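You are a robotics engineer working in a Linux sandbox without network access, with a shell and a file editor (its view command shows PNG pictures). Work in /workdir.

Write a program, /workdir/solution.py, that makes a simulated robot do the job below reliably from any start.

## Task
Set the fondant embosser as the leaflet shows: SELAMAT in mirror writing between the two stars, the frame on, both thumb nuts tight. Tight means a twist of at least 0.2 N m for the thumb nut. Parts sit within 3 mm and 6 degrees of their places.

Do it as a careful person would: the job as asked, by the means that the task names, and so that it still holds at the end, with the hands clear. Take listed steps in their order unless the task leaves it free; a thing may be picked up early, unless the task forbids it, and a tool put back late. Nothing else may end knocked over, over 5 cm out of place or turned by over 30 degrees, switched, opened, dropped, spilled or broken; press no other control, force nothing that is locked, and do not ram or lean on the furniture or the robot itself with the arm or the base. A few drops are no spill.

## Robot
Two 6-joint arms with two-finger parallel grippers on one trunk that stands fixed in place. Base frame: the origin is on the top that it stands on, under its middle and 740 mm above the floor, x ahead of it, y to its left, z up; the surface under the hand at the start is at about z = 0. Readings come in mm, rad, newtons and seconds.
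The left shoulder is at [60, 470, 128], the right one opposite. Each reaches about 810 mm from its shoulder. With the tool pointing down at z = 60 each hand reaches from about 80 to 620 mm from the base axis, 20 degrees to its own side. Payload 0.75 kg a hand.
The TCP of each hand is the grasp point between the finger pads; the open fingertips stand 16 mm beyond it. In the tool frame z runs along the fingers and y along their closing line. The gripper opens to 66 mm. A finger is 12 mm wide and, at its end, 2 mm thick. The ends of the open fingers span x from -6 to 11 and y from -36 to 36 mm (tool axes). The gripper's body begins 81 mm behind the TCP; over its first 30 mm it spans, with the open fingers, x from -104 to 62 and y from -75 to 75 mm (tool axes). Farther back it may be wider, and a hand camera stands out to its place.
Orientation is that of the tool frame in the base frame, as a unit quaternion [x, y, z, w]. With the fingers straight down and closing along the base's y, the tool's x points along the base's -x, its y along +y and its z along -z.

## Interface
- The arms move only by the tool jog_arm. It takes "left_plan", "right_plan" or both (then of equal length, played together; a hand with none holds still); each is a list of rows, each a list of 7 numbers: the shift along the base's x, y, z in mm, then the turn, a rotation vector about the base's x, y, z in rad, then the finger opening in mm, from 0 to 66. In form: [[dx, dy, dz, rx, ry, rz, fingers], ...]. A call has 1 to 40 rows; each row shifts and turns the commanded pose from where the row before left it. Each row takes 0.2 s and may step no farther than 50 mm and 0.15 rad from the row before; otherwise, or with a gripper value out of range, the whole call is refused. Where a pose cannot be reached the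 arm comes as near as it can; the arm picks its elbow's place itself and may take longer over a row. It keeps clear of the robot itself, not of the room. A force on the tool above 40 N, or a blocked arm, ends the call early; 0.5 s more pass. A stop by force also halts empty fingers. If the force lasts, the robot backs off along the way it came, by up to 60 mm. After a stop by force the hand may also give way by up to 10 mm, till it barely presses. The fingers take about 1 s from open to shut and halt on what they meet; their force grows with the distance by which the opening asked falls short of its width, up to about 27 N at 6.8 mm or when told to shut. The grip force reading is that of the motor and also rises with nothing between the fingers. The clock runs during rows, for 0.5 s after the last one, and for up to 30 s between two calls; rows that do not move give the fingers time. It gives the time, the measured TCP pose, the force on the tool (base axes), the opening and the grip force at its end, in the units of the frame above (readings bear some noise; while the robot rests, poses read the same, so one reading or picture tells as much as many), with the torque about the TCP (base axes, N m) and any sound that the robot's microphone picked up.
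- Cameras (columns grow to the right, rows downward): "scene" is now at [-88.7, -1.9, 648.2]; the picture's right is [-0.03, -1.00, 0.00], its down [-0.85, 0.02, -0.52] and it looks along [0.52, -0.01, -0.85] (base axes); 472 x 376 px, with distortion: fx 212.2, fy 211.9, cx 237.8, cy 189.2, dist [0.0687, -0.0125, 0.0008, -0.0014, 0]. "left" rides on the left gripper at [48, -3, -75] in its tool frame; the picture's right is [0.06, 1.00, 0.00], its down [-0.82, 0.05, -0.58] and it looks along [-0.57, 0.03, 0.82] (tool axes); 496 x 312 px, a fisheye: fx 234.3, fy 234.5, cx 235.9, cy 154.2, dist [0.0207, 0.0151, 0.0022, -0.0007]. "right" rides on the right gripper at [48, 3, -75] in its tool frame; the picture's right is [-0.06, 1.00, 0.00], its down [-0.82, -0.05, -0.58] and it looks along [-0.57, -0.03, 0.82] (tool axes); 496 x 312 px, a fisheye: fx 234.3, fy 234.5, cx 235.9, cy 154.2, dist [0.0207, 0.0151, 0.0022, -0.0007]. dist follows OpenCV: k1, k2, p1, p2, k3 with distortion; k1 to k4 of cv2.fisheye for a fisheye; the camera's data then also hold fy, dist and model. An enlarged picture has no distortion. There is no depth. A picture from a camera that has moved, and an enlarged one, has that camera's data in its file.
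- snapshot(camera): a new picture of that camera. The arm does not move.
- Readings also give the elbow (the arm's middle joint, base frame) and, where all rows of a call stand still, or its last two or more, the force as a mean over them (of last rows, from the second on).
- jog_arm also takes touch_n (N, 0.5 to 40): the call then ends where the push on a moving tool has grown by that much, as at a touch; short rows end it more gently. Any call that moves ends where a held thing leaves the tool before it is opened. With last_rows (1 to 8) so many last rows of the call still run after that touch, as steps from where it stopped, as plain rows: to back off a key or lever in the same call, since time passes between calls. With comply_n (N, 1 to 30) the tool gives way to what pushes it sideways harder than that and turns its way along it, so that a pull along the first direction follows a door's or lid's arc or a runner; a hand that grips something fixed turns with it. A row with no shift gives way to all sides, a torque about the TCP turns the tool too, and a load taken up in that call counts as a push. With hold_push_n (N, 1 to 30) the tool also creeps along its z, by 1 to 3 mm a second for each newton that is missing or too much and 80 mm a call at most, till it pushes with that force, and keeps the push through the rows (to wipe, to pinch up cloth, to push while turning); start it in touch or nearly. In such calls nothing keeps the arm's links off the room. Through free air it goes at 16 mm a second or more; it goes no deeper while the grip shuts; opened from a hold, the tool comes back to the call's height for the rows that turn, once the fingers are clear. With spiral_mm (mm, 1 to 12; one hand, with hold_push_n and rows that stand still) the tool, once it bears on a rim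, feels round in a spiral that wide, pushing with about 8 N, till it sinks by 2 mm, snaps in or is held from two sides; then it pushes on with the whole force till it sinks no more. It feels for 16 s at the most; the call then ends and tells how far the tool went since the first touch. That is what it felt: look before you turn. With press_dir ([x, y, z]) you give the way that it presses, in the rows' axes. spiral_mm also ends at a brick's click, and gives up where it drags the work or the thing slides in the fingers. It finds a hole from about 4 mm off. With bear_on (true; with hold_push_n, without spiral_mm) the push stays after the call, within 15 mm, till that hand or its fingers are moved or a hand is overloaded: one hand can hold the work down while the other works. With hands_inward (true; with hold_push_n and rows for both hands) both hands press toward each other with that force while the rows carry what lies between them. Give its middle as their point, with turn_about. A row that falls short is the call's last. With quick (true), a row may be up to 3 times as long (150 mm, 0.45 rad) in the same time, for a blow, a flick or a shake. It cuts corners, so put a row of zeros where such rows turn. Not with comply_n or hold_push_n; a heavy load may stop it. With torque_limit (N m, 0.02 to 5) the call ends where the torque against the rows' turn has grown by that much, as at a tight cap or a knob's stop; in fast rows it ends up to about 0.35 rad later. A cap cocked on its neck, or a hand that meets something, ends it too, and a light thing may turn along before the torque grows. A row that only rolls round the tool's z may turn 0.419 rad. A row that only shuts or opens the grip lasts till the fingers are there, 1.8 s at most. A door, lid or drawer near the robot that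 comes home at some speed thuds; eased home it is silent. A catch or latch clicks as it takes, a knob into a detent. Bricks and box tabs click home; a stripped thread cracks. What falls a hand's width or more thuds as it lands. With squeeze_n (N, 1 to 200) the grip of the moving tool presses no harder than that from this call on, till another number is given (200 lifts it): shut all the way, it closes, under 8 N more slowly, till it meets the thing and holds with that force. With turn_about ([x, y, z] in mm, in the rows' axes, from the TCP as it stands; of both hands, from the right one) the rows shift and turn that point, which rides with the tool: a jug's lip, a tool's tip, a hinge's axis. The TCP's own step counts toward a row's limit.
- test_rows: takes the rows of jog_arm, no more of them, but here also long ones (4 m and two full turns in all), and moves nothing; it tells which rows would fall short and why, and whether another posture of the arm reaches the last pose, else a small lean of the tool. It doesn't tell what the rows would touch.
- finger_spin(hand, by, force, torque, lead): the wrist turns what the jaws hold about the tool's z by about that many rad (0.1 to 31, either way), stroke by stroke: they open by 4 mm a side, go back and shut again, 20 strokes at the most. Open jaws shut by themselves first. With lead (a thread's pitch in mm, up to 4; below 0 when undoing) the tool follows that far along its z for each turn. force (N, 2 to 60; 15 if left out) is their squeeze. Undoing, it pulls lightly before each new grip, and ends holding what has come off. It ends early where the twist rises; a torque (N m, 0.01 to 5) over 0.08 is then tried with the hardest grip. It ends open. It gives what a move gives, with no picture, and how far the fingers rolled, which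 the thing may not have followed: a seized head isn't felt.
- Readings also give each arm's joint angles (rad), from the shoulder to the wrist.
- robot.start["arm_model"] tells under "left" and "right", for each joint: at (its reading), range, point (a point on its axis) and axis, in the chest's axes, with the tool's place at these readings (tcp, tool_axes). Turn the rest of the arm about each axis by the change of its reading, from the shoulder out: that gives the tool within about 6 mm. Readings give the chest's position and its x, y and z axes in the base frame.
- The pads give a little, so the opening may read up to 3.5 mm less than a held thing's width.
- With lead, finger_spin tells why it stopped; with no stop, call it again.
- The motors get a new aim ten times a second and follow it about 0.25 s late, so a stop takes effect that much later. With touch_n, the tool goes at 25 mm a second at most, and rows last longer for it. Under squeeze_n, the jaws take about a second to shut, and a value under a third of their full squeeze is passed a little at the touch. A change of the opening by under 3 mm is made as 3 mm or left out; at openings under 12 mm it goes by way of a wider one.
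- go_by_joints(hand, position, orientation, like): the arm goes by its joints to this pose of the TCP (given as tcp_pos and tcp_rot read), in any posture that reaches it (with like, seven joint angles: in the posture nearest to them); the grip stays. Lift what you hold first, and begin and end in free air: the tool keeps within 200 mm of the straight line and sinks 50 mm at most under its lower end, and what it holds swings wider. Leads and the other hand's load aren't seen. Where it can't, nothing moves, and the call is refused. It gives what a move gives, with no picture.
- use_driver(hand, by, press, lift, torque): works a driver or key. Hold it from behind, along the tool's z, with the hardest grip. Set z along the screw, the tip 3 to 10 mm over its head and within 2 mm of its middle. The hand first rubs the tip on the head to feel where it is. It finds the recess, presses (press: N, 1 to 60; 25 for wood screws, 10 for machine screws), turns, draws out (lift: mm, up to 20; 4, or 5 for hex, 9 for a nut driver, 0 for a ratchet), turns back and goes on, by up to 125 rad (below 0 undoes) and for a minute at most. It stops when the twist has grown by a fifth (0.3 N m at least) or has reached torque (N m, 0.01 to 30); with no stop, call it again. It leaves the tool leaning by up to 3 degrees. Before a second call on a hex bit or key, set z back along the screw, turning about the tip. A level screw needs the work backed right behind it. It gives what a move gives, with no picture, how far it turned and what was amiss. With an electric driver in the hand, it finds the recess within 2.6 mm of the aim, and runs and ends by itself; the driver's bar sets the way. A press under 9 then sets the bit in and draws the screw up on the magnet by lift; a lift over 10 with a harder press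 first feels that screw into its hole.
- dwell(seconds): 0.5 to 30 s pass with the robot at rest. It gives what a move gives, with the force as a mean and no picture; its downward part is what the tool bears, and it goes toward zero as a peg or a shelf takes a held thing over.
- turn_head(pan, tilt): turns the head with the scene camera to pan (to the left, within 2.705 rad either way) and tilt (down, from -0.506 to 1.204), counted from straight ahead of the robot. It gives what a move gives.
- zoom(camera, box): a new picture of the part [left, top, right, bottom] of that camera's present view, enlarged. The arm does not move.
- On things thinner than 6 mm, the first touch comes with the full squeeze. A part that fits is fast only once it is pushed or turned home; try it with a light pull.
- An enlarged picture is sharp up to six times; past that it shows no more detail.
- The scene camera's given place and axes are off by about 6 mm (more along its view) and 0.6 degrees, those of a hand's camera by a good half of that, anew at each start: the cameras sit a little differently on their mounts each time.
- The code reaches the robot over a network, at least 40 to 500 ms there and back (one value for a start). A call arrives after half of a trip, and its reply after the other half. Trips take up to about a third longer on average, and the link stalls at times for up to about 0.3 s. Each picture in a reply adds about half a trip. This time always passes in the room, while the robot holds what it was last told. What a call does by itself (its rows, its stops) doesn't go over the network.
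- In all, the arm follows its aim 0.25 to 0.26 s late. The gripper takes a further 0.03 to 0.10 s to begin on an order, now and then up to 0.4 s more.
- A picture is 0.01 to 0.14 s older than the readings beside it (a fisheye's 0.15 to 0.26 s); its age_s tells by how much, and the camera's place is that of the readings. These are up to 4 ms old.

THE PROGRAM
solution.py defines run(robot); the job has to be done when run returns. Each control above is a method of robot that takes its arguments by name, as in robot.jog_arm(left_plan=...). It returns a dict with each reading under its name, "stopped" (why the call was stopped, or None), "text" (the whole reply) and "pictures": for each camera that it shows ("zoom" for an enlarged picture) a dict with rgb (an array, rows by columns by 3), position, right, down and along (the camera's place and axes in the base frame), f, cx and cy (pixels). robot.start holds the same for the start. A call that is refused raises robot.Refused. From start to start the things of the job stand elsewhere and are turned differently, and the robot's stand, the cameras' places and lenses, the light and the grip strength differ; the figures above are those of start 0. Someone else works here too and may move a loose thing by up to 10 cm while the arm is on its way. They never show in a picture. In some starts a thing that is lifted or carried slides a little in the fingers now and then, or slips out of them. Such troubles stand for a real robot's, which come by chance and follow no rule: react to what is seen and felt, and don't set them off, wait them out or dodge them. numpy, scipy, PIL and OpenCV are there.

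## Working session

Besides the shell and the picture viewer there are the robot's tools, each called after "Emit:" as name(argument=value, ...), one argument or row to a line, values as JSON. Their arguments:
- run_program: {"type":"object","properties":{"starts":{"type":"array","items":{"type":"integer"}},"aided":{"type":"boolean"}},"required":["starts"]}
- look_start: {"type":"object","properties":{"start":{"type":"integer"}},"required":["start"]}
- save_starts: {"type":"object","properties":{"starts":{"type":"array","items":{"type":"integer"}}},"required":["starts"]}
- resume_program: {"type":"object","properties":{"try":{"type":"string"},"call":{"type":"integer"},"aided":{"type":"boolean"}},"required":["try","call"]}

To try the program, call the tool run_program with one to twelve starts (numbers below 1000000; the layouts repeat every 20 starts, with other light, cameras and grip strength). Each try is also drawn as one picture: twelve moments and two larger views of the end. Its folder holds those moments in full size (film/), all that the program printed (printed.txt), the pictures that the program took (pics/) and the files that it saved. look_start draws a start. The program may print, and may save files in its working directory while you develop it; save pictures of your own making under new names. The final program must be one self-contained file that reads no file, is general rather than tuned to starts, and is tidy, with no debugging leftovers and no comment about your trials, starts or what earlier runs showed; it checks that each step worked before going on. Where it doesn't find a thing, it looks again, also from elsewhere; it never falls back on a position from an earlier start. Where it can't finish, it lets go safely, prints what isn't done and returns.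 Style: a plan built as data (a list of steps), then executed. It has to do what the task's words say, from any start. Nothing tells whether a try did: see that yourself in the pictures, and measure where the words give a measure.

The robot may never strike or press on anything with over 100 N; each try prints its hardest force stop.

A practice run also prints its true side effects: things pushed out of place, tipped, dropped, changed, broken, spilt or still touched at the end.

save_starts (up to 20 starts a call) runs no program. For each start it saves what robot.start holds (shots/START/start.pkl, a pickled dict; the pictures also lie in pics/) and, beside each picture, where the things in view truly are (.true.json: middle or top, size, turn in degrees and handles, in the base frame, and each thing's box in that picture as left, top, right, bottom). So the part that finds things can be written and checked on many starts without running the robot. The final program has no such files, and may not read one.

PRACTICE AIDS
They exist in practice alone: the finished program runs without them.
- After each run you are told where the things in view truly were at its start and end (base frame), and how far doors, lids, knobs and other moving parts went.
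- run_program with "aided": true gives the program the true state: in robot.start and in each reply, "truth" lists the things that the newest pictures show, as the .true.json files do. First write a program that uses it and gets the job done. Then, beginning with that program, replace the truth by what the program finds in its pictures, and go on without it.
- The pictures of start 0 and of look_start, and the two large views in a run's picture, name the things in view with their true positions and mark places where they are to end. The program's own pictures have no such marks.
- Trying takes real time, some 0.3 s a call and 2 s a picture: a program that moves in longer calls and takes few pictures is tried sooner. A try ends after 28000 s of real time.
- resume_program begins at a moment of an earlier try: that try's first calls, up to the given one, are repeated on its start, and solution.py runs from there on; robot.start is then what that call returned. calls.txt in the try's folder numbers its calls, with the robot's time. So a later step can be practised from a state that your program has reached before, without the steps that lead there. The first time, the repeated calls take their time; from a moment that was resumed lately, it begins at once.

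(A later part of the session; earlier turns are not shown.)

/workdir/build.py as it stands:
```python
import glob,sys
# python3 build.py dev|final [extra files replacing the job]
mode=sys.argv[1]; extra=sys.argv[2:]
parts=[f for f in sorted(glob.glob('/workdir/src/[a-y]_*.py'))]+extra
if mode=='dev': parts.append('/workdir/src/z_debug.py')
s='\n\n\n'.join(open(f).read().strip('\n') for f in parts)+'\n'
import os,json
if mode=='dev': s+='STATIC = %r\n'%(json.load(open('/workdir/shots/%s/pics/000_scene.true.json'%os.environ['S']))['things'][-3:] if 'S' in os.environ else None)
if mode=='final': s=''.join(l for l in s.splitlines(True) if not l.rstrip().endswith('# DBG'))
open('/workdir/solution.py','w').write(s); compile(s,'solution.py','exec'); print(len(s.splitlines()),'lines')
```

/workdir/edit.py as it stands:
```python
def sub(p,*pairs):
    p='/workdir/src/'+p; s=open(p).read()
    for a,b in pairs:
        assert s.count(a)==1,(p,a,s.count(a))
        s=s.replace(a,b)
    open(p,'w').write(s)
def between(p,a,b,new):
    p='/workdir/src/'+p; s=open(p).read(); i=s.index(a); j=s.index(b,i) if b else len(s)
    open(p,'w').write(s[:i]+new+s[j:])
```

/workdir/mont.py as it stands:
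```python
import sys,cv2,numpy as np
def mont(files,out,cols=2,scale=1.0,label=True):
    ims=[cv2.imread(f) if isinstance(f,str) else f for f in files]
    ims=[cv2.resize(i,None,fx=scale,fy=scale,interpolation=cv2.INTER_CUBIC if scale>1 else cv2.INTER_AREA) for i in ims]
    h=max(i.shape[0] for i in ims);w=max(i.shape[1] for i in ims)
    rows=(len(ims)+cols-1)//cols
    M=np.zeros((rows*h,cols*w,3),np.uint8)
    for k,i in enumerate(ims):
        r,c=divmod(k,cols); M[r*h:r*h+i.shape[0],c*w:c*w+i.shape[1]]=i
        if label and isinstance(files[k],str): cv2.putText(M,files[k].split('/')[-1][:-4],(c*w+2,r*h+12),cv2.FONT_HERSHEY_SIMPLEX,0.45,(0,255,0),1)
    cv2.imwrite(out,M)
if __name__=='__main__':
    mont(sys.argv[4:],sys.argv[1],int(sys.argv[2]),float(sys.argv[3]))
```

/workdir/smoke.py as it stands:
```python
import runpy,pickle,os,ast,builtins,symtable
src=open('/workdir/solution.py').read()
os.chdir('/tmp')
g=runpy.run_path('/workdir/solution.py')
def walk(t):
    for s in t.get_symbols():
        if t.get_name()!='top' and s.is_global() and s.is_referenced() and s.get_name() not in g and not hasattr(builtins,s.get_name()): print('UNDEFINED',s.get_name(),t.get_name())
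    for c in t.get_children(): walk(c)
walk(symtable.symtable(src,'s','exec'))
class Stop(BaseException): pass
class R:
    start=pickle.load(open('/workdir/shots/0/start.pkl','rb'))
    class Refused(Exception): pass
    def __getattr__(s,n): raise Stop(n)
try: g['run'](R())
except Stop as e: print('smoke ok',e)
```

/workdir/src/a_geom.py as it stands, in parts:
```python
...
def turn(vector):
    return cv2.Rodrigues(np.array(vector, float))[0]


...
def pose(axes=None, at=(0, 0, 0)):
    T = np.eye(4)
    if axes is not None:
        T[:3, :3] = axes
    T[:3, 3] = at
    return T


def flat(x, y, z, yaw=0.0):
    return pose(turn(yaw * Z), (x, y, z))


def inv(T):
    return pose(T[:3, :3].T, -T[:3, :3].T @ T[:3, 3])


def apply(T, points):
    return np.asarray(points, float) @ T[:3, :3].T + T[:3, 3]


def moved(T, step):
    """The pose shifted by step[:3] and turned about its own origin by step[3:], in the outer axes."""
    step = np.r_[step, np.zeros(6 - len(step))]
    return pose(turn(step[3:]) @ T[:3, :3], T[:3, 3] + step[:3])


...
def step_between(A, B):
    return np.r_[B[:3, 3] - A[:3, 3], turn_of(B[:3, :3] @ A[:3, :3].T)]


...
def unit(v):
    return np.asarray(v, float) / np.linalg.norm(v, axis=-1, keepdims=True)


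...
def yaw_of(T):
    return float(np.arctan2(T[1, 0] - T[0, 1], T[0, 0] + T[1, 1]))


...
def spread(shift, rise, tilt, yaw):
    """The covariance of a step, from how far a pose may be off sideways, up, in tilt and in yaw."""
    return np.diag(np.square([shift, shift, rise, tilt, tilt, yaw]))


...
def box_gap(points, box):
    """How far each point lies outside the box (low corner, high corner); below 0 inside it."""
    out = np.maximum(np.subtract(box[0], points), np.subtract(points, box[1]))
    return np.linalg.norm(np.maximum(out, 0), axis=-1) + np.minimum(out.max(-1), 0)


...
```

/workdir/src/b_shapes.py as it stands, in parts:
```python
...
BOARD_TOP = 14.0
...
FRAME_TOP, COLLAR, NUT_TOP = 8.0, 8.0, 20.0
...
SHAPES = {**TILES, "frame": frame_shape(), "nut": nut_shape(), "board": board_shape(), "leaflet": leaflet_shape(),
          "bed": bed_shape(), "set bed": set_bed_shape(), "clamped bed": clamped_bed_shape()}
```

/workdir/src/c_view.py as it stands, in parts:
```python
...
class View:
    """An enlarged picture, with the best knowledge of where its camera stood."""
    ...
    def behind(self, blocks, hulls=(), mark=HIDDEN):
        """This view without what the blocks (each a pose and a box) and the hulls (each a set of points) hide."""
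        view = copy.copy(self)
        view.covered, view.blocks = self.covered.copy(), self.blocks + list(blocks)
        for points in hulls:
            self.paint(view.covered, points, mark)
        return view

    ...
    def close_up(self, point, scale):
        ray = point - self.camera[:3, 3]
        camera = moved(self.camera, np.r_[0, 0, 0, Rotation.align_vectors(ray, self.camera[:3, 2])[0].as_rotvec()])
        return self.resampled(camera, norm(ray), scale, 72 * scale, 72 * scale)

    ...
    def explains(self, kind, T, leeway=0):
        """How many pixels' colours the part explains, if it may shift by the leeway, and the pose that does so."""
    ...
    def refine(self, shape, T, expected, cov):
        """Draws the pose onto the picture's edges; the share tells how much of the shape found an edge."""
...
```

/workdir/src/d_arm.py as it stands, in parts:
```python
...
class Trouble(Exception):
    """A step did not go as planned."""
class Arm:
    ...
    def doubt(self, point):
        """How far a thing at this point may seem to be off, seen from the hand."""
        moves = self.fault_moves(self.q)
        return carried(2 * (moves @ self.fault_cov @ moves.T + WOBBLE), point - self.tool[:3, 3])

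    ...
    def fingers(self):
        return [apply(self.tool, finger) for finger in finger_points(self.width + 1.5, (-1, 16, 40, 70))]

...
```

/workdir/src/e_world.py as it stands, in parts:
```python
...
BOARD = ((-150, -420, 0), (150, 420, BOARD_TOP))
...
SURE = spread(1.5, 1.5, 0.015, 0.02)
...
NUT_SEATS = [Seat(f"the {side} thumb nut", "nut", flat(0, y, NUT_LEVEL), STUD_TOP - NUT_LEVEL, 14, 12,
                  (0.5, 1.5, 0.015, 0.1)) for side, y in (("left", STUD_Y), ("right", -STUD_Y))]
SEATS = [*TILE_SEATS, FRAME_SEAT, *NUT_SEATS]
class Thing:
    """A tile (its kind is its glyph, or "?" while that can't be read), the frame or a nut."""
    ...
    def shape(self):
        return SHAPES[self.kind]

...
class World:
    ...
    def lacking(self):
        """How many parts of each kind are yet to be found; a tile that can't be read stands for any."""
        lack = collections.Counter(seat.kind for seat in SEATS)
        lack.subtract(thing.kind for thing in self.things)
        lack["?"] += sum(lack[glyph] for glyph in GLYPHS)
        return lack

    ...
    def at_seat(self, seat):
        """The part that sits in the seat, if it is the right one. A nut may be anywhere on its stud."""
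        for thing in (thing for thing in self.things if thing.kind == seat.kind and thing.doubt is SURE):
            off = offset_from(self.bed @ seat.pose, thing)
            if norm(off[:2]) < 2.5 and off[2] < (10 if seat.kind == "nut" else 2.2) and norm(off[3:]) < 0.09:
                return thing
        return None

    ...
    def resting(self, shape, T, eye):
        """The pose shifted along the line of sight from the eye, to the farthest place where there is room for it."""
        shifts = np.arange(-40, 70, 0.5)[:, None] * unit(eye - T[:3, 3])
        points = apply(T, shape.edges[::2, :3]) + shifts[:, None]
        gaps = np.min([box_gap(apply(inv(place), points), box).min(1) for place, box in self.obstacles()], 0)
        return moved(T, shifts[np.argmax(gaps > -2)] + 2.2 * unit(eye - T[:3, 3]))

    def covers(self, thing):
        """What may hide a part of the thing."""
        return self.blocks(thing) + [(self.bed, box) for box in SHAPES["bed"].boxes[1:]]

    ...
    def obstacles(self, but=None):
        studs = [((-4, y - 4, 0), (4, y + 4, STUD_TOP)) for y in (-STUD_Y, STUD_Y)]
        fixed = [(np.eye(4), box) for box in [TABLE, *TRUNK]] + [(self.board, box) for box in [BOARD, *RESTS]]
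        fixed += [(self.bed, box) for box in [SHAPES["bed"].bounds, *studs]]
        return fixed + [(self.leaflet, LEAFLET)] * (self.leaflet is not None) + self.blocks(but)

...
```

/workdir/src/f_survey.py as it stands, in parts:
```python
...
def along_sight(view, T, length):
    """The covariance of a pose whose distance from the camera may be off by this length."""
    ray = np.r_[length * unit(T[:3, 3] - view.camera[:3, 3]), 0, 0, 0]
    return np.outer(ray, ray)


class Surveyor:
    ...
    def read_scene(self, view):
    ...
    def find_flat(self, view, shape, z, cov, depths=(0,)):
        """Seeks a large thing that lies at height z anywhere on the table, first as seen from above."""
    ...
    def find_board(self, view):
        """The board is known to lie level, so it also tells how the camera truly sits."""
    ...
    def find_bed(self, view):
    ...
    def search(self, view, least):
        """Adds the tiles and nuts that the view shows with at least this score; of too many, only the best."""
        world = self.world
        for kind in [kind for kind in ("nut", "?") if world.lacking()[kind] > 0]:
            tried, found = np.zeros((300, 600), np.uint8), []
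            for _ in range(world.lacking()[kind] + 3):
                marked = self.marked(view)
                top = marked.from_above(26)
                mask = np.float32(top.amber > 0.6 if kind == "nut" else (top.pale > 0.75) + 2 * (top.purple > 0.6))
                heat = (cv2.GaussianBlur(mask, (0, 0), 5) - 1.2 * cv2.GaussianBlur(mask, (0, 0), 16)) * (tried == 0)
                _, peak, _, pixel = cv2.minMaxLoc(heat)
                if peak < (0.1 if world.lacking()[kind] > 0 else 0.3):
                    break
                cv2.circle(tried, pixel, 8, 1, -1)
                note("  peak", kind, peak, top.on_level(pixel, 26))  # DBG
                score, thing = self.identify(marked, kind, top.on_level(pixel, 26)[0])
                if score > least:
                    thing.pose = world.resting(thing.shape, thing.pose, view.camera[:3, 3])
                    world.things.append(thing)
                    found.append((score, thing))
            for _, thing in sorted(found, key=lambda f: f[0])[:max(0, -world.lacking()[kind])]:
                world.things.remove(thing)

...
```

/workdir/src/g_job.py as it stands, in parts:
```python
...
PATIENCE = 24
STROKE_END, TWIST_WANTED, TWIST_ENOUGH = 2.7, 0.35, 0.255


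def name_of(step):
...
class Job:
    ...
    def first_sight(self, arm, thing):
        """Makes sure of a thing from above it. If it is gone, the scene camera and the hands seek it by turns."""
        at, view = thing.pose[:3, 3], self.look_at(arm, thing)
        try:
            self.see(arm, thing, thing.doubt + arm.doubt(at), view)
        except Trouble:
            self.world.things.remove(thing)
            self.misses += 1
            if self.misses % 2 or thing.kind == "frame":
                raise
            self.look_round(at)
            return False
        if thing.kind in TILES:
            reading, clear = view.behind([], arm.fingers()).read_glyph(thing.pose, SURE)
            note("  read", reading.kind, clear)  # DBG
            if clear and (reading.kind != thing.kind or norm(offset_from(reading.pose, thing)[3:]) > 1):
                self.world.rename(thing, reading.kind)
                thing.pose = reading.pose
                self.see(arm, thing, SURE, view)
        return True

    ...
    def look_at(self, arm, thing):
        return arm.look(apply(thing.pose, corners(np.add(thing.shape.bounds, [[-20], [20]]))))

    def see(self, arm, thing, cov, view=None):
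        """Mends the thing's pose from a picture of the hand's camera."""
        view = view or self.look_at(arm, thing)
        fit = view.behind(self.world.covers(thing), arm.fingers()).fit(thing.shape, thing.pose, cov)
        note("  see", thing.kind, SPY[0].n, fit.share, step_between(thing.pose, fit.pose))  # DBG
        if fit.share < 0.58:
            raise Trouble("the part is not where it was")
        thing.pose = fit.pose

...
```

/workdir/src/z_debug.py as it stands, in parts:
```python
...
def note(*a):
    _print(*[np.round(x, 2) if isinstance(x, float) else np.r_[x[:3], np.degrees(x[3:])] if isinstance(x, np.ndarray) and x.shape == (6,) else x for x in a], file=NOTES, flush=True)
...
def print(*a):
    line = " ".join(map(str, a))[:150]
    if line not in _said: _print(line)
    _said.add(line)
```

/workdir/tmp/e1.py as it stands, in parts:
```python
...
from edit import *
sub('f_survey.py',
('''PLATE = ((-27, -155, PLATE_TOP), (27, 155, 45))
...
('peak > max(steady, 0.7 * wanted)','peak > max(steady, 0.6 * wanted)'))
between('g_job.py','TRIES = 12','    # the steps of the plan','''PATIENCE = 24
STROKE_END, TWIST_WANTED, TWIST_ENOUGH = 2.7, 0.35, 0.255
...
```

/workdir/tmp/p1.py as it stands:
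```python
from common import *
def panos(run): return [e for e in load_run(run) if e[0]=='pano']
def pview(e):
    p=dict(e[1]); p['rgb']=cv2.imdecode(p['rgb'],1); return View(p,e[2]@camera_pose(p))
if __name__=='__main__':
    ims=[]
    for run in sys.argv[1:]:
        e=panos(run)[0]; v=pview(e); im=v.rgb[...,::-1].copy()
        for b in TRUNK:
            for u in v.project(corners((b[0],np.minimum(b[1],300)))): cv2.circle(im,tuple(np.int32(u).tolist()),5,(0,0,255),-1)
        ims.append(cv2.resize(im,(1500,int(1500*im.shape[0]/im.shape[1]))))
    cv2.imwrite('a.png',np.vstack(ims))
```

```bash
cd /workdir && python3 - <<'E'
from edit import *
sub('f_survey.py',("""                if score > least:
""","""                if score > max(least, 0.95 * (kind == "nut")):
"""),("""sorted(found, key=lambda f: f[0])[:max(0, -world.lacking()[kind])]""","""sorted(found, key=lambda f: (f[1].kind != "?", f[0]))[:max(0, -world.lacking()[kind])]"""))
sub('g_job.py',("""        at, view = thing.pose[:3, 3], self.look_at(arm, thing)
        try:
            self.see(arm, thing, thing.doubt + arm.doubt(at), view)
""","""        at, view = thing.pose[:3, 3], self.look_at(arm, thing)
        try:
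            self.see(arm, thing, thing.doubt + arm.doubt(at), view, [OVERTURNED_NUT] * (thing.kind == "nut"))
"""),('''    def see(self, arm, thing, cov, view=None):
        """Mends the thing's pose from a picture of the hand's camera."""
        view = view or self.look_at(arm, thing)
        fit = view.behind(self.world.covers(thing), arm.fingers()).fit(thing.shape, thing.pose, cov)
''','''    def see(self, arm, thing, cov, view=None, other_ways=()):
        """Mends the thing's pose from a picture of the hand's camera; it may also lie in one of the other ways."""
        view = (view or self.look_at(arm, thing)).behind(self.world.covers(thing), arm.fingers())
        fits = [view.fit(thing.shape, thing.pose @ way, cov) for way in (np.eye(4), *other_ways)]
        fit = max(fits, key=lambda fit: fit.share)
'''),("""STROKE_END, TWIST_WANTED, TWIST_ENOUGH = 2.7, 0.35, 0.255
""","""STROKE_END, TWIST_WANTED, TWIST_ENOUGH = 2.7, 0.35, 0.255
OVERTURNED_NUT = pose(turn(np.pi * X), (0, 0, NUT_TOP + COLLAR))
"""))
E
cat > tmp/s7.py <<'E'
from p1 import *
import dev
def nt(*a):
    if a[0]=='  seat' and a[1]=='nut': note(*a)
dev.note=nt
_ex=View.explains
for run in sys.argv[1:]:
    P=panos(run); e=P[-1]; v=pview(e); w=World(); S=Surveyor(None,w); w.board,w.bed=e[3],e[4]
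    w.things=[Thing(kind,T,SURE if sure else 4*SURE) for kind,T,sure in e[5]]
    S.read_scene(v)
    print(run,[ (bool(w.at_seat(s)), round(v.close_up((w.bed@s.pose)[:3,3],1).explains('nut',w.bed@s.pose)[0])) for s in NUT_SEATS], sum(bool(w.at_seat(s)) for s in SEATS))
E
cd tmp && time python3 s7.py 040_start21 040_start22 040_start24 040_start35 040_start36 040_start38 040_start39 040_start47 039_start0 039_start11 039_start12 039_start13 039_start15 039_start9 037_start26 037_start28 037_start34 037_start37
```

```text
  seat nut True 0.82 [ 0.1  -0.17 -0.42 -0.74 -0.   60.21]
  seat nut True 0.79 [ -0.33   0.42  -0.13   0.8   -1.01 119.85]
040_start21 [(True, 431), (True, 456)] 12
  seat nut True 0.8 [  0.78  -1.37  -1.33  -0.6    0.6  149.83]
  seat nut True 0.79 [ 0.36  2.82 -2.7   0.9   0.23 60.28]
040_start22 [(True, 391), (True, 350)] 12
  seat nut True 0.81 [   0.47   -0.05   -0.13    0.65   -1.12 -150.22]
  seat nut True 0.8 [  0.01   0.43  -0.2    0.73  -0.84 148.69]
040_start24 [(True, 407), (True, 426)] 12
  seat nut True 0.81 [  0.24  -0.22  -0.34  -0.37  -0.31 -30.09]
  seat nut True 0.82 [ -0.13   0.21  -0.42   0.7   -1.21 179.79]
040_start35 [(True, 430), (True, 454)] 12
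  seat nut True 0.78 [  -0.03    0.38   -0.27   -0.15    0.15 -150.17]
040_start36 [(True, 435), (False, -686)] 11
  seat nut True 0.8 [ 0.43 -0.15 -0.37 -0.79 -0.09 89.77]
  seat nut True 0.81 [-0.12  0.32 -0.5   1.06  0.42 30.17]
040_start38 [(True, 418), (True, 441)] 12
  seat nut True 0.83 [   0.26   -0.26   -0.49    0.53   -1.07 -150.24]
040_start39 [(True, 410), (False, -687)] 11
  seat nut True 0.8 [  0.43  -0.27  -0.16  -1.24   1.24 179.95]
  seat nut True 0.78 [  -0.27    0.22   -0.51    0.29    0.87 -120.12]
040_start47 [(True, 378), (True, 423)] 12
  seat nut True 0.82 [  0.27  -0.19  -0.21  -0.75  -0.19 -60.33]
  seat nut True 0.81 [  -0.42    0.29   -0.39   -1.05    1.19 -149.72]
039_start0 [(True, 370), (True, 449)] 12
  seat nut True 0.81 [  0.04  -0.15  -0.32  -0.5   -0.64 -30.44]
  seat nut True 0.81 [ -0.11   0.21  -0.61   0.46  -1.43 179.91]
039_start11 [(True, 430), (True, 459)] 12
  seat nut True 0.82 [  -0.02   -0.08   -0.31    0.96   -1.56 -179.98]
  seat nut True 0.81 [ -0.2    0.38  -0.49   0.67  -0.55 120.18]
039_start12 [(True, 426), (True, 456)] 12
  seat nut True 0.81 [ 0.55 -0.21 -0.31 -1.02 -0.29 29.75]
  seat nut True 0.8 [-0.31  0.35 -0.47  0.78 -0.72 89.81]
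039_start13 [(True, 394), (True, 449)] 12
039_start15 [(False, -684), (False, -684)] 7
  seat nut True 0.81 [   0.58   -0.17   -0.21    0.49   -1.25 -179.88]
  seat nut True 0.78 [ 0.1   0.27 -0.26  0.8   0.09 59.98]
039_start9 [(True, 396), (True, 440)] 12
  seat nut True 0.82 [ 0.17 -0.19  0.15 -0.37 -0.28 -0.07]
  seat nut True 0.81 [ 0.06 -0.   -0.62  0.65  0.42 30.06]
037_start26 [(True, 412), (True, 446)] 12
  seat nut True 0.8 [ 0.03 -0.43 -0.54 -0.7   0.5  30.12]
  seat nut True 0.81 [ -0.06  -0.05  -0.16   0.29  -0.69 149.62]
037_start28 [(True, 449), (True, 454)] 12
  seat nut True 0.83 [ -0.09   0.01   0.03  -0.61   0.24 179.89]
  seat nut True 0.82 [ -0.31   0.43   0.05   0.03  -1.32 179.85]
037_start34 [(True, 421), (True, 438)] 12
  seat nut True 0.82 [  0.12  -0.06  -0.33  -0.18  -0.7  -89.81]
  seat nut True 0.79 [ -0.1    0.24  -0.66   0.37  -0.81 179.09]
037_start37 [(True, 389), (True, 387)] 12
real	1m11.793s
user	1m14.597s
sys	0m7.145s
```

```bash
cd /workdir && tail -32 runs/040_start22/notes.txt | cut -c1-200; grep -n "bed \|^bed" runs/040_start22/notes.txt | grep "^[0-9]*:bed"; ls runs/040_start22; cat tmp/p1.py
```

```text
  roll -2.49 [ 303.61 -125.67   60.11] 25.3 28.7 0.12 [([305.0, -123.0, 49.0], -2.0)]
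  roll -2.45 [ 303.61 -125.66   60.33] 25.3 28.9 0.15 [([305.0, -123.0, 49.0], -2.0)]
  roll -2.41 [ 303.41 -125.58   60.33] 25.3 28.8 0.18 [([305.0, -123.0, 49.0], -3.0)]
  roll -2.37 [ 303.21 -125.46   60.36] 25.3 29.1 0.2 [([305.0, -123.0, 49.0], -4.0)]
  roll -2.33 [ 303.21 -125.4    60.35] 25.3 29.0 0.17 [([305.0, -123.0, 49.0], -6.0)]
  roll -2.29 [ 302.71 -125.38   60.28] 25.3 28.8 0.2 [([305.0, -123.0, 49.0], -8.0)]
  roll -2.25 [ 302.6  -125.23   60.24] 25.3 28.9 0.28 [([305.0, -123.0, 49.0], -9.0)]
  roll -2.21 [ 302.4  -125.12   60.27] 25.3 29.5 0.24 [([305.0, -123.0, 49.0], -11.0)]
  roll -2.17 [ 302.29 -125.03   60.29] 25.3 28.9 0.29 [([305.0, -123.0, 49.0], -12.0)]
  roll -2.13 [ 302.08 -124.65   60.19] 25.3 28.9 0.29 [([305.0, -123.0, 49.0], -14.0)]
  roll -2.09 [ 301.98 -124.57   60.28] 25.3 29.2 0.35 [([305.0, -123.0, 49.0], -15.0)]
  roll -2.05 [ 301.87 -124.48   60.19] 25.3 29.4 0.38 [([305.0, -123.0, 49.0], -17.0)]
  see nut 607 0.77 [-1.25 -0.4   0.49  0.53 -0.17  0.03]
  see nut 608 0.8 [ 0.09  0.08 -0.    0.27 -0.17  0.  ]
  bed 608 0.76 [ 0.03  0.07 -0.05 -0.    0.11 -0.04]
  NUT END [-0.11  0.28  0.59  0.93  0.69  0.  ]
STEP survey the finished embosser 608 1277.0
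CALL 610 snapshot {'camera': 'scene'} taken
bed 0.66 [305.88  14.08  13.23  -0.03   0.07  -0.42]
frame 0.71 [307.44  14.15  27.41   1.16   0.37   0.41]
  seat nut True 0.8 [  0.78  -1.37  -1.33  -0.6    0.6  149.83]
  seat nut True 0.79 [ 0.36  2.82 -2.69  0.9   0.23 60.28]
  seat * True 0.71 [ 0.2  -0.84 -0.16  0.26 -0.03  0.21]
  seat T True 0.69 [ 0.08 -0.36 -0.02  0.64  0.02  0.1 ]
  seat A True 0.75 [-0.19  0.49 -0.28  0.45 -0.45 -0.14]
  seat M True 0.66 [-1.   -0.59  0.32 -1.91  2.46  0.24]
  seat A True 0.78 [ 0.07  0.7  -0.47  0.67  0.09 -0.05]
  seat L True 0.77 [-0.72  1.6   0.21  0.75 -0.16  0.3 ]
  seat E True 0.78 [-0.84  2.1   0.24 -0.8  -0.23 -0.22]
  seat S True 0.71 [ -0.71   2.72  -0.12  -0.34  -0.03 179.68]
  seat * True 0.75 [ -0.66   2.03  -0.51   0.19   0.76 179.92]
STEP free_hands both hands 625 1283.5
6:bed 0.69 [306.49  13.22  13.31  -0.03   0.22  -0.48]
253:bed 0.64 [306.46  14.23  13.18  -0.05   0.15  -0.51]
488:bed 0.66 [305.88  14.08  13.23  -0.03   0.07  -0.42]
calls.txt
film
film.png
notes.txt
pics
printed.txt
rec.pkl
solution.py
from common import *
def panos(run): return [e for e in load_run(run) if e[0]=='pano']
def pview(e):
    p=dict(e[1]); p['rgb']=cv2.imdecode(p['rgb'],1); return View(p,e[2]@camera_pose(p))
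if __name__=='__main__':
    ims=[]
    for run in sys.argv[1:]:
        e=panos(run)[0]; v=pview(e); im=v.rgb[...,::-1].copy()
        for b in TRUNK:
            for u in v.project(corners((b[0],np.minimum(b[1],300)))): cv2.circle(im,tuple(np.int32(u).tolist()),5,(0,0,255),-1)
        ims.append(cv2.resize(im,(1500,int(1500*im.shape[0]/im.shape[1]))))
    cv2.imwrite('a.png',np.vstack(ims))
```

```bash
cd /workdir && grep -H "^board" runs/040_*/notes.txt runs/039_*/notes.txt runs/037_*/notes.txt; head -8 runs/040_start22/notes.txt; cat tmp/s5.py
```

```text
runs/040_start21/notes.txt:board 0.73 [326.84 -41.43   2.43  -0.17  -0.16  -0.87]
runs/040_start22/notes.txt:board 0.7 [323.49  21.99   8.24   0.08  -0.11  -0.46]
runs/040_start24/notes.txt:board 0.82 [324.5  -27.3   -5.78   0.33   0.42  -0.26]
runs/040_start35/notes.txt:board 0.74 [325.4  -40.02  -4.43  -0.11   0.37  -0.79]
runs/040_start36/notes.txt:board 0.72 [324.75 -80.18  -3.82  -0.04   0.04  -0.25]
runs/040_start38/notes.txt:board 0.71 [312.94 -35.18   6.7    0.1    0.44   0.21]
runs/040_start39/notes.txt:board 0.76 [334.15 -22.16  -5.97   0.22  -0.25  -0.08]
runs/040_start47/notes.txt:board 0.77 [329.34 -40.25   8.95  -0.64  -0.74   0.19]
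runs/039_start0/notes.txt:board 0.84 [327.89 -32.28  -5.22  -0.23  -0.16   0.17]
runs/039_start11/notes.txt:board 0.72 [324.79 -30.1   -7.53   0.41  -0.09  -0.29]
runs/039_start12/notes.txt:board 0.82 [323.42 -29.93 -14.13   0.02   0.54  -0.13]
runs/039_start13/notes.txt:board 0.84 [324.05 -42.4   -4.38   0.12   0.45  -0.16]
runs/039_start15/notes.txt:board 0.73 [320.79 -33.46   2.77   0.07  -0.2   -0.45]
runs/039_start9/notes.txt:board 0.8 [326.72 -39.42   5.67  -0.11  -0.2    0.01]
runs/037_start26/notes.txt:board 0.75 [323.93 -28.71 -10.23   0.19   0.28  -0.13]
runs/037_start28/notes.txt:board 0.72 [321.58 -32.57  -5.65   0.21   0.62   0.06]
runs/037_start34/notes.txt:board 0.77 [319.22 -36.16   4.93  -0.69   0.45   0.22]
runs/037_start37/notes.txt:board 0.81 [325.52  17.2  -23.79   0.01   0.12   0.12]
STEP free_hands both hands 0 0
STEP survey the parts 2 6.9
CALL 3 turn_head {'pan': 0.0, 'tilt': 1.0} 
CALL 4 snapshot {'camera': 'scene'} taken
board 0.7 [323.49  21.99   8.24   0.08  -0.11  -0.46]
bed 0.69 [306.49  13.22  13.31  -0.03   0.22  -0.48]
frame 0.84 [431.55  14.45  15.87   0.22  -0.72  -0.28]
  peak nut 0.52 [[ 424. -194.   26.]]
from p1 import *
import dev
dev.note=lambda *a:None
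for run in sys.argv[1:]:
    e=panos(run)[0]; v=pview(e); w=World(); S=Surveyor(None,w); t=time.time()
    S.read_scene(v); print(run,round(time.time()-t),end='')
    tr=json.load(open('/workdir/shots/%d/pics/000_scene.true.json'%(int(run.split('start')[1])%20)))['things']
    compare(w,tr,tr[-3])
```

```bash
cd /workdir/tmp && cat > s8.py <<'E'
from p1 import *
import dev
dev.note=lambda *a:None
for run in sys.argv[1:]:
    e=panos(run)[0]; v=pview(e); w=World(); S=Surveyor(None,w)
    S.find_board(v); S.find_bed(v)
    a=v.fit(SHAPES['bed'],w.bed,spread(1,0.5,0.002,0.01))
    b=v.fit(SHAPES['bed'],w.bed,spread(1,0.5,0.002,0.01)+along_sight(v,w.bed,12))
    fs=[v.refine(SHAPES['board'],moved(w.board,d*v.camera[:3,2]),w.board,spread(8,12,0.012,0.01)) for d in (-18,-12,-6,0,6,12,18)]
    print(run,'bed %.2f free %.2f'%(a.share,b.share),step_between(w.bed,b.pose)[:3], 'board',[(round(f.share,2),round(f.pose[2,3])) for f in fs])
E
python3 s8.py 040_start21 040_start22 040_start24 040_start35 040_start36 040_start38 040_start39 040_start47 039_start0 039_start11 039_start12 039_start13 039_start15 039_start9 037_start26 037_start28 037_start34 037_start37
```

```text
040_start21 bed 0.80 free 0.80 [ 0.27 -0.04 -0.75] board [(0.65, 11), (0.69, 3), (0.72, 0), (0.72, 0), (0.72, 0), (0.64, -3), (0.58, -8)]
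040_start22 bed 0.69 free 0.80 [  6.29   2.2  -10.41] board [(0.65, 7), (0.7, 3), (0.7, 1), (0.7, -2), (0.7, -2), (0.62, -5), (0.62, -13)]
040_start24 bed 0.82 free 0.82 [ 0.16 -0.03 -0.5 ] board [(0.61, 10), (0.76, 3), (0.82, 0), (0.83, 0), (0.83, 0), (0.83, 0), (0.72, -4)]
040_start35 bed 0.80 free 0.81 [ 0.19 -0.03 -0.56] board [(0.66, 9), (0.68, 7), (0.72, 0), (0.73, 0), (0.73, 0), (0.66, -3), (0.61, -9)]
040_start36 bed 0.83 free 0.83 [ 0.06 -0.01 -0.16] board [(0.63, 9), (0.68, 5), (0.71, 0), (0.72, 0), (0.72, 0), (0.64, -4), (0.6, -10)]
040_start38 bed 0.80 free 0.80 [ 0.17 -0.03 -0.56] board [(0.64, 12), (0.62, 8), (0.7, 0), (0.7, 0), (0.69, 0), (0.64, -6), (0.63, -10)]
040_start39 bed 0.80 free 0.80 [ 0.2  -0.02 -0.53] board [(0.62, 8), (0.65, 6), (0.76, 0), (0.76, 0), (0.76, 0), (0.76, 0), (0.61, -6)]
040_start47 bed 0.79 free 0.79 [ 0.29 -0.04 -0.83] board [(0.59, 10), (0.66, 8), (0.77, 0), (0.77, 0), (0.77, 0), (0.7, -3), (0.62, -7)]
039_start0 bed 0.80 free 0.81 [ 0.14 -0.01 -0.31] board [(0.65, 12), (0.77, 2), (0.84, 0), (0.84, 0), (0.84, 0), (0.78, -2), (0.74, -8)]
039_start11 bed 0.81 free 0.81 [ 0.12 -0.02 -0.37] board [(0.62, 9), (0.7, 4), (0.74, 0), (0.73, 0), (0.72, 0), (0.72, 0), (0.63, -10)]
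039_start12 bed 0.81 free 0.82 [ 0.13 -0.01 -0.37] board [(0.63, 13), (0.77, 2), (0.82, 0), (0.82, 0), (0.82, 0), (0.82, 0), (0.68, -7)]
039_start13 bed 0.81 free 0.81 [ 0.15 -0.02 -0.4 ] board [(0.53, 8), (0.77, 2), (0.84, 0), (0.84, 0), (0.84, 0), (0.83, 0), (0.69, -5)]
039_start15 bed 0.81 free 0.81 [ 0.18 -0.03 -0.51] board [(0.64, 10), (0.64, 8), (0.72, 0), (0.73, 0), (0.73, 0), (0.65, -2), (0.61, -9)]
039_start9 bed 0.80 free 0.80 [ 0.25 -0.02 -0.62] board [(0.6, 11), (0.73, 2), (0.79, 0), (0.79, 0), (0.8, 0), (0.71, -3), (0.64, -6)]
037_start26 bed 0.81 free 0.82 [ 0.13 -0.03 -0.39] board [(0.65, 9), (0.71, 3), (0.74, 0), (0.74, 0), (0.74, 0), (0.74, 0), (0.6, -8)]
037_start28 bed 0.82 free 0.82 [ 0.1  -0.01 -0.25] board [(0.64, 11), (0.67, 5), (0.71, 0), (0.71, 0), (0.7, 0), (0.64, -5), (0.63, -11)]
037_start34 bed 0.80 free 0.81 [ 0.21 -0.03 -0.51] board [(0.63, 10), (0.58, 6), (0.78, 0), (0.77, 0), (0.78, 0), (0.7, -4), (0.65, -9)]
037_start37 bed 0.79 free 0.79 [ 0.2  -0.   -0.53] board [(0.62, 10), (0.58, 8), (0.81, 0), (0.81, 0), (0.81, 0), (0.75, -3), (0.68, -7)]
```

```bash
cd /workdir && python3 - <<'E'
from edit import *
between('f_survey.py','    def find_board(self, view):','    def find_bed(self, view):','''    def level_on(self, view, T, z):
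        """Mends the camera's place from a thing that is known to lie level at this height, and gives its pose."""
        level = flat(*T[:2, 3], z, yaw_of(T))
        self.correction, view.camera = (level @ inv(T) @ place for place in (self.correction, view.camera))
        return level

    def find_board(self, view):
        """The board also tells how the camera is tilted; the bed, with its many edges, best tells how far it is."""
        fit = self.find_flat(view, SHAPES["board"], 0, spread(8, 6, 0.012, 0.01), (-30, -15, 0, 15, 30))
        note("board", fit.share, step_between(np.eye(4), fit.pose))  # DBG
        if fit.share < 0.45:
            raise Trouble("the board is nowhere to be seen")
        board = self.level_on(view, fit.pose, 0)
        self.find_bed(view)
        bed = self.world.bed
        fit = view.fit(SHAPES["bed"], bed, spread(1, 0.5, 0.002, 0.01) + along_sight(view, bed, 12))
        board = self.level_on(view, fit.pose, BOARD_TOP) @ inv(bed) @ board
        fit = view.fit(SHAPES["board"], board, spread(3, 0.3, 0.008, 0.01))
        note("board", fit.share, step_between(board, fit.pose))  # DBG
        self.world.board = self.level_on(view, fit.pose, 0)

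''')
E
cd tmp && cat > s8.py <<'E'
from p1 import *
import dev
def nt(*a):
    if a[0] in('board','bed'): print(a[0],round(a[1],2),np.r_[a[2][:3],np.degrees(a[2][3:])].round(1),end=' ')
dev.note=nt
for run in sys.argv[1:]:
    e=panos(run)[0]; v=pview(e); w=World(); S=Surveyor(None,w)
    print(run,end=' ');S.find_board(v); S.find_bed(v); print()
E
python3 s8.py 040_start21 040_start22 040_start24 040_start35 040_start36 039_start12 037_start37; python3 s5.py 040_start22 040_start36 040_start39
```

```text
040_start21 board 0.73 [326.9 -41.4   2.4  -0.2  -0.2  -0.9] bed 0.8 [307.8 -41.4  13.7   0.   -0.   -0.9] board 0.72 [-0.1  0.2  0.4 -0.1 -0.  -0. ] bed 0.8 [308.  -41.5  13.8   0.   -0.   -0.9] 
040_start22 board 0.7 [323.5  22.    8.2   0.1  -0.1  -0.5] bed 0.69 [306.5  13.2  13.3  -0.    0.2  -0.5] board 0.69 [ 2.2 -8.5  0.2 -0.  -0.2  0. ] bed 0.81 [312.8  15.4  13.9   0.   -0.   -0.5] 
040_start24 board 0.82 [324.5 -27.3  -5.8   0.3   0.4  -0.3] bed 0.81 [305.5 -27.5  13.7   0.   -0.   -0.2] board 0.83 [-0.  -0.   0.3 -0.   0.   0. ] bed 0.82 [305.6 -27.5  13.8   0.   -0.   -0.2] 
040_start35 board 0.74 [325.4 -40.   -4.4  -0.1   0.4  -0.8] bed 0.8 [306.5 -40.   13.7   0.   -0.   -0.8] board 0.73 [ 0.   0.1  0.3 -0.   0.  -0. ] bed 0.8 [306.6 -40.   13.8   0.   -0.   -0.8] 
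040_start36 board 0.72 [324.7 -80.2  -3.8  -0.    0.   -0.2] bed 0.82 [305.6 -80.5  13.9   0.1  -0.   -0.2] board 0.71 [-0.   0.   0.1 -0.1  0.   0. ] bed 0.83 [305.7 -80.6  13.9   0.1  -0.   -0.2] 
039_start12 board 0.82 [323.4 -29.9 -14.1   0.    0.5  -0.1] bed 0.82 [304.4 -29.9  13.8   0.   -0.   -0.1] board 0.82 [-0.   0.1  0.2 -0.1  0.  -0. ] bed 0.82 [304.5 -29.9  13.9   0.   -0.   -0.1] 
037_start37 board 0.81 [325.5  17.2 -23.8   0.    0.1   0.1] bed 0.79 [306.5  17.2  13.8   0.    0.    0.1] board 0.81 [-0.1  0.1  0.3 -0.  -0.  -0. ] bed 0.8 [306.6  17.2  13.9   0.    0.    0.1] 
040_start22 18  COMPARE 12 things; []
040_start36 22  COMPARE 12 things; []
040_start39 19  COMPARE 12 things; ['A->A e=[ 13.42   5.1  -13.76] dyaw=0 tilt=0+1']
```

```bash
cd /workdir && python3 - <<'E'
from edit import *
between('e_world.py','    def resting(self, shape, T, eye):','    def covers(self, thing):','''    def resting(self, shape, T, eye):
        """The pose shifted along the line of sight from the eye, to the farthest place where there is room for it,
        but not through the board."""
        shifts = np.arange(-40, 70, 0.5)[:, None] * unit(eye - T[:3, 3])
        points = apply(T, shape.edges[::2, :3]) + shifts[:, None]
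        gaps = np.min([box_gap(apply(inv(place), points), box).min(1) for place, box in self.obstacles()], 0)
        soles = np.c_[points.mean(1)[:, :2], points[..., 2].min(1) + 2]
        sunk = np.cumsum(box_gap(apply(inv(self.board), soles[::-1]), BOARD) < 0)[::-1] > 0
        return moved(T, shifts[np.argmax((gaps > -2) & ~sunk)] + 2.2 * unit(eye - T[:3, 3]))

''')
E
cd tmp && python3 s5.py 040_start39 040_start21 040_start24 040_start35 040_start38 040_start47 039_start0 039_start11 039_start12 039_start13 039_start15 039_start9; cd .. && python3 build.py dev && python3 smoke.py; sed -n '495,503p;668,675p' runs/040_start36/calls.txt | cut -c1-150
```

```text
040_start39 19  COMPARE 12 things; []
040_start21 14  COMPARE 12 things; ['*->* e=[3.06 2.95 0.56] dyaw=-1 tilt=0+1', 'T->T e=[-4.48  1.76  0.7 ] dyaw=-2 tilt=0+1', 'A->A e=[4.98 2.41 0.19] dyaw=-0 tilt=0+0', 'E->E e=[5.19 0.38 0.37] dyaw=-2 tilt=0+0', '*->* e=[-4.93 -0.76  0.65] dyaw=0 tilt=0+2', 'nut->nut e=[-4.21 -2.37 -0.19] dyaw=0 tilt=0+0']
040_start24 23  COMPARE 12 things; []
040_start35 18  COMPARE 12 things; ['*->* e=[4.57 2.2  0.93] dyaw=1 tilt=0+2', 'T->T e=[-4.55  0.63  0.6 ] dyaw=-0 tilt=0+2', 'A->A e=[2.41 3.29 0.69] dyaw=-1 tilt=33-0', 'E->E e=[4.3  1.01 0.19] dyaw=-2 tilt=0+1', '*->* e=[-5.29 -1.94  0.23] dyaw=-2 tilt=0+1', 'nut->nut e=[-3.83 -2.31 -0.1 ] dyaw=0 tilt=0+0']
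040_start38 17  COMPARE 12 things; []
040_start47 31  COMPARE 12 things; ['E->? e=[-0.83  1.18  1.03] dyaw=-0 tilt=0+2']
039_start0 10  COMPARE 12 things; []
039_start11 9  COMPARE 12 things; []
039_start12 22  COMPARE 12 things; []
039_start13 13  COMPARE 12 things; []
039_start15 30  COMPARE 12 things; ['E->? e=[2.16 0.98 0.44] dyaw=-1 tilt=0+1']
039_start9 22  COMPARE 12 things; []
1887 lines
calls 0 pictures 0 cpu 0
smoke ok jog_arm
495 1255.0 s jog_arm
496 1256.9 s jog_arm
497 1258.5 s jog_arm
498 1260.2 s jog_arm
499 1262.1 s jog_arm
500 1267.3 s jog_arm
501 1267.5 s snapshot
502 1267.8 s zoom
503 1268.0 s zoom
668 1602.1 s jog_arm
669 1609.6 s jog_arm
670 1609.8 s zoom
671 1610.2 s zoom
672 1628.3 s jog_arm
673 1628.5 s zoom
674 1633.8 s jog_arm
675 1634.0 s snapshot
```

```bash
cd /workdir && python3 build.py dev && python3 smoke.py
```

```text
1887 lines
calls 0 pictures 0 cpu 0
smoke ok jog_arm
```

Emit:
resume_program(
  try="040_start36",
  call=671,
  aided=true,
)

```text
start 36: the program ran to its end; ended at 1872 s after 201 calls; force stops 0; side effects: none; picture: runs/041_start36/film.png
truly, at the start (base frame, mm): star tile middle [179.0, 129.0, 26.0], turned -62.0 degrees; letter t tile middle [210.0, -155.0, 26.0], turned -21.0 degrees; letter a tile middle [462.0, 115.0, 26.0], turned -96.0 degrees; letter m tile middle [345.0, -295.0, 26.0], turned -93.0 degrees; letter a tile middle [202.0, -211.0, 26.0], turned 86.0 degrees; letter l tile middle [193.0, -343.0, 26.0], turned 139.0 degrees; letter e tile middle [457.0, 202.0, 26.0], turned 123.0 degrees; letter s tile middle [349.0, 152.0, 26.0], turned -87.0 degrees; star tile middle [304.0, -458.0, 26.0], turned -72.0 degrees; clamp frame middle [425.0, -85.0, 28.0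], turned -90.0 degrees; thumb nut middle [425.0, -295.0, 24.0], turned 180.0 degrees; thumb nut middle [425.0, -360.0, 24.0], turned 180.0 degrees; embosser bed middle [305.0, -85.0, 34.0], turned -90.0 degrees; embosser work board middle [325.0, -85.0, 12.0], turned -90.0 degrees; fondant embosser leaflet middle [596.0, -69.0, 133.0], turned -91.0 degrees
truly, at the end (base frame, mm): star tile middle [355.0, 12.0, 40.0], turned -68.0 degrees; letter t tile middle [365.0, -11.0, 41.0], turned -68.0 degrees; letter a tile middle [393.0, -79.0, 44.0], turned -68.0 degrees; letter m tile middle [383.0, -56.0, 43.0], turned -68.0 degrees; letter a tile middle [374.0, -34.0, 42.0], turned -69.0 degrees; letter l tile middle [401.0, -101.0, 44.0], turned -68.0 degrees; letter e tile middle [411.0, -124.0, 45.0], turned -68.0 degrees; letter s tile middle [420.0, -146.0, 46.0], turned -68.0 degrees; star tile middle [429.0, -169.0, 47.0], turned -68.0 degrees; clamp frame middle [393.0, -80.0, 40.0], turned -68.0 degrees; thumb nut middle [234.0, 38.0, 24.0], turned 161.0 degrees; thumb nut middle [340.0, 49.0, 49.0], turned -148.0 degrees; embosser work board middle [325.0, -85.0, 12.0], turned -90.0 degrees; embosser bed middle [392.0, -79.0, 40.0], turned -68.0 degrees
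seat the * in pocket 1: the right arm fell short of its place
free_hands both hands: the right arm stopped: stopped in row 8 (right hand): the held thing left the tool; the commanded pose is now the measured one
seat the * in pocket 1: the part is not where it was
seat the * in pocket 1: the part is clamped out of its place
Not done: seat the * in pocket 1; seat the T in pocket 2; seat the A in pocket 3; seat the M in pocket 4; seat the A in pocket 5; seat the L in pocket
calls 201 pictures 161 cpu 92
```

```bash
cd /workdir && cut -c1-220 runs/041_start36/notes.txt | head -120
```

```text
CALL 1 snapshot {'camera': 'left'} taken
CALL 2 snapshot {'camera': 'right'} taken
CALL 3 snapshot {'camera': 'scene'} taken
STEP free_hands both hands 3 0
STEP survey the parts 5 1618.3
CALL 6 turn_head {'pan': 0.0, 'tilt': 1.0} 
CALL 7 snapshot {'camera': 'scene'} taken
board 0.72 [324.8  -80.36  -3.77  -0.04   0.03  -0.26]
bed 0.56 [305.35 -81.    14.23   0.03  -0.01  -0.3 ]
board 0.69 [-2.43 -0.21 -0.23 -0.06 -0.92 -0.06]
bed 0.56 [305.22 -81.04  13.7   -0.02   0.16  -0.36]
frame 0.73 [304.93 -81.61  31.28   0.41   0.75  -0.04]
  seat nut True 0.81 [ 0.03  0.07 -0.1   0.01 -0.07 -0.01]
  seat * True 0.8 [-0.13  0.1  -0.09  0.11 -0.1   0.17]
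  seat T True 0.8 [-0.25 -0.48 -0.23 -0.01 -0.17 -0.09]
  seat A True 0.78 [-0.31 -0.2  -0.2  -0.   -0.15 -0.25]
  seat M True 0.77 [-0.14 -0.02 -0.03  0.37 -0.08 -0.  ]
  seat A True 0.79 [-0.24 -0.01 -0.14  0.22 -0.12  0.06]
  seat L True 0.77 [-0.21  0.21 -0.15  0.11 -0.13 -0.01]
  seat E True 0.8 [-0.17  0.28 -0.16 -0.02 -0.17  0.05]
  seat S True 0.79 [ 0.37  0.89  0.   -0.04 -0.1  -0.06]
  seat * True 0.8 [-0.14  0.64 -0.3  -0.05 -0.08  0.04]
  peak nut 0.48 [[230.  40.  26.]]
  found nut 1.2 ('nut', 0, 1.2, 0) ('nut', 90, 0.95, 0) ('nut', 5, 1.18, 0)
  peak nut 0.31 [[156. 528.  26.]]
  found nut 0.41 ('nut', 1, 0.26, 0) ('nut', 90, 0.31, 0) ('nut', 64, 0.53, 0)
STEP calibrate left 25 1619.5
tips left 0.86 [-0.19  1.67  0.71 -0.01  0.   -0.04]
  bed 28 0.83 [-3.59  1.34  1.46 -0.62 -1.15 -1.31]
  bed 30 0.74 [ 1.49 -0.89 -1.29  0.23 -0.01  0.11]
  bed 32 0.86 [-0.72  0.76 -1.16  0.12 -0.25 -0.03]
  bed 35 0.8 [-0.33 -0.05  0.03 -0.08 -0.26 -0.01]
STEP calibrate right 35 1657.8
tips right 0.86 [-1.92  0.24 -2.45  0.02  0.05 -0.03]
  bed 39 0.75 [ 1.99  2.72 -2.6   0.44  2.04 -1.55]
  bed 41 0.66 [ 1.09  0.16  0.98 -0.21  0.46 -0.21]
  bed 43 0.79 [-0.67  0.96  1.92  0.05  0.23 -0.07]
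  bed 46 0.74 [-2.05  0.01 -0.03 -0.03 -0.34  0.07]
STEP seat the * in pocket 1 46 1689.5
  see frame 48 0.83 [ 1.88 -2.06 -1.03 -0.   -0.03 -0.12]
  see frame 49 0.83 [ 0.05 -0.4  -0.06  0.13 -0.01  0.02]
  bed 49 0.81 [-1.62  0.08  0.29 -0.15 -0.34  0.  ]
STEP seat the * in pocket 1 49 1692.5
leg frame right False [305.71 -83.93  30.5 ] tilt 0.55 [421.27 -81.23  24.  ] lean 0.0 52
  see frame 51 0.83 [ 0.13  0.81 -0.3  -0.17  0.   -0.15]
  see frame 53 0.83 [ 0.07  0.85 -0.01 -0.2   0.07 -0.06]
  settle 2 2.41 [ 0.79 -0.51 -0.93  0.02 -0.31  0.14]
  settle 1 0.48 [-0.    0.28  0.21  0.48 -0.23  0.03]
  width 51.1
TROUBLE the right arm fell short of its place 
STEP free_hands both hands 60 1709.7
STOPPED 62 jog_arm stopped in row 8 (right hand): the held thing left the tool; the commanded pose is now the measured one
TROUBLE the right arm stopped: stopped in row 8 (right hand): the held thing left the tool; the commanded pose is now the measured one 
STEP free_hands both hands 62 1713.9
STEP survey the parts 64 1721.3
CALL 65 snapshot {'camera': 'scene'} taken
bed 0.5 [398.17 -82.48  13.95  -0.11   0.07  22.66]
frame 0.72 [391.1  -75.59  37.31  -1.11   0.82  22.26]
  seat A False 0.5 [ 0.67 -1.49  0.64  0.31  0.   -0.26]
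  seat E False 0.54 [ 0.58  0.63  0.43  0.04 -0.04 -0.22]
  peak nut 0.49 [[230.  42.  26.]]
  found nut 1.21 ('nut', 0, 1.21, 0) ('nut', 90, 0.99, 0) ('nut', 5, 1.19, 0)
  peak nut 0.32 [[104. 450.  26.]]
  found nut 0.62 ('nut', 0, 0.62, 0) ('nut', 90, 0.67, 0) ('nut', 119, 0.69, 0)
  peak nut 0.3 [[156. 528.  26.]]
  found nut 0.39 ('nut', 1, 0.3, 0) ('nut', 90, 0.28, 0) ('nut', 119, 0.51, 0)
  peak nut 0.22 [[ 164. -458.   26.]]
  found nut 0.3 ('nut', 0, 0.2, 0) ('nut', 90, 0.25, 0) ('nut', 117, 0.42, 0)
  peak nut 0.2 [[ 166. -442.   26.]]
  found nut 0.23 ('nut', 0, 0.17, 0) ('nut', 90, 0.17, 0) ('nut', 117, 0.35, 0)
  peak ? 0.6 [[ 556. -262.   26.]]
  found M 1.3 ('?', 0, 1.28, 3) ('?', 91, 1.31, 2) ('M', 29, 1.42, 9)
  peak ? 0.62 [[ 504. -252.   26.]]
  found ? 1.12 ('?', 1, 0.9, 1) ('?', 90, 1.09, 0) ('?', 99, 1.24, 0)
  peak ? 0.61 [[ 594. -278.   26.]]
  found ? 0.88 ('L', 1, 0.87, 8) ('?', 90, 0.93, 0) ('?', 62, 1.0, 0)
  peak ? 0.35 [[72. 90. 26.]]
  found ? 0.6 ('?', 0, 0.52, 1) ('?', 180, 0.64, 0) ('?', 135, 0.72, 0)
  peak ? 0.31 [[54. 18. 26.]]
  found ? 0.74 ('L', 0, 0.57, 8) ('?', 90, 0.75, 0) ('?', 63, 0.86, 0)
  peak ? 0.28 [[64. 76. 26.]]
  found ? 0.61 ('?', 0, 0.51, 2) ('?', 180, 0.6, 0) ('?', 134, 0.73, 0)
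  peak ? 0.27 [[ 98. 378.  26.]]
  found ? 0.7 ('?', 1, 0.43, 2) ('?', 179, 0.74, 0) ('?', 163, 0.82, 2)
  peak ? 0.25 [[ 68. 134.  26.]]
  found ? 0.47 ('?', 0, 0.31, 1) ('?', 180, 0.49, 0) ('?', 139, 0.59, 0)
  peak ? 0.25 [[ 514. -238.   26.]]
  found ? 0.34 ('?', 0, 0.34, 1) ('?', 90, 0.34, 0) ('?', 61, 0.36, 0)
  peak ? 0.22 [[ 76. 106.  26.]]
  found ? 0.58 ('?', 0, 0.48, 1) ('?', 180, 0.64, 0) ('?', 123, 0.7, 0)
  peak ? 0.2 [[ 52. -10.  26.]]
  found A 0.63 ('A', 0, 0.63, 15) ('?', 90, 0.59, 0) ('?', 38, 0.7, 0)
  peak ? 0.18 [[114. 382.  26.]]
  found ? 0.72 ('?', 1, 0.44, 0) ('?', 179, 0.74, 0) ('?', 172, 0.84, 1)
STEP seat the * in pocket 1 83 1721.3
  see ? 85 0.24 [-3.46 -7.28 -0.64  0.69  1.76 -1.98]
TROUBLE the part is not where it was 
STEP free_hands both hands 85 1763.3
STEP survey the parts 86 1770.9
CALL 87 snapshot {'camera': 'scene'} taken
bed 0.68 [395.54 -76.34  13.97  -0.07   0.08  22.65]
frame 0.72 [391.23 -75.53  37.07  -1.17   0.81  22.22]
  seat nut True 0.83 [-0.44  2.82 -0.97 -0.34 -0.13  0.  ]
  seat * True 0.78 [-0.78  2.49 -0.47 -0.27 -0.2  -0.24]
  seat T True 0.77 [ 0.04  2.04  0.05 -0.22 -0.18 -0.35]
  seat A True 0.78 [ 0.02  1.92 -0.08 -0.21 -0.09 -0.39]
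  seat M True 0.75 [ 0.14  1.79 -0.01 -0.23 -0.09 -0.35]
  seat A True 0.78 [ 0.36  1.53  0.12 -0.2  -0.07 -0.17]
  seat L True 0.78 [ 0.23  1.54 -0.02 -0.16 -0.1  -0.17]
  seat E True 0.79 [ 0.59  1.24  0.31 -0.13 -0.11 -0.12]
  seat S True 0.77 [ 0.54  1.34  0.23 -0.14 -0.14 -0.21]
  seat * True 0.77 [ 0.63  0.74  0.4  -0.1  -0.06 -0.14]
  peak nut 0.49 [[230.  42.  26.]]
  found nut 1.21 ('nut', 0, 1.21, 0) ('nut', 90, 0.98, 0) ('nut', 5, 1.18, 0)
  peak nut 0.32 [[104. 450.  26.]]
  found nut 0.63 ('nut', 0, 0.63, 0) ('nut', 91, 0.67, 0) ('nut', 99, 0.69, 0)
  peak nut 0.31 [[156. 528.  26.]]
  found nut 0.44 ('nut', 1, 0.29, 0) ('nut', 90, 0.28, 0) ('nut', 63, 0.56, 0)
STEP seat the * in pocket 1 105 1770.9
  see * 107 0.81 [-1.2  -0.24  3.72 -0.52 -0.11 -0.52]
```

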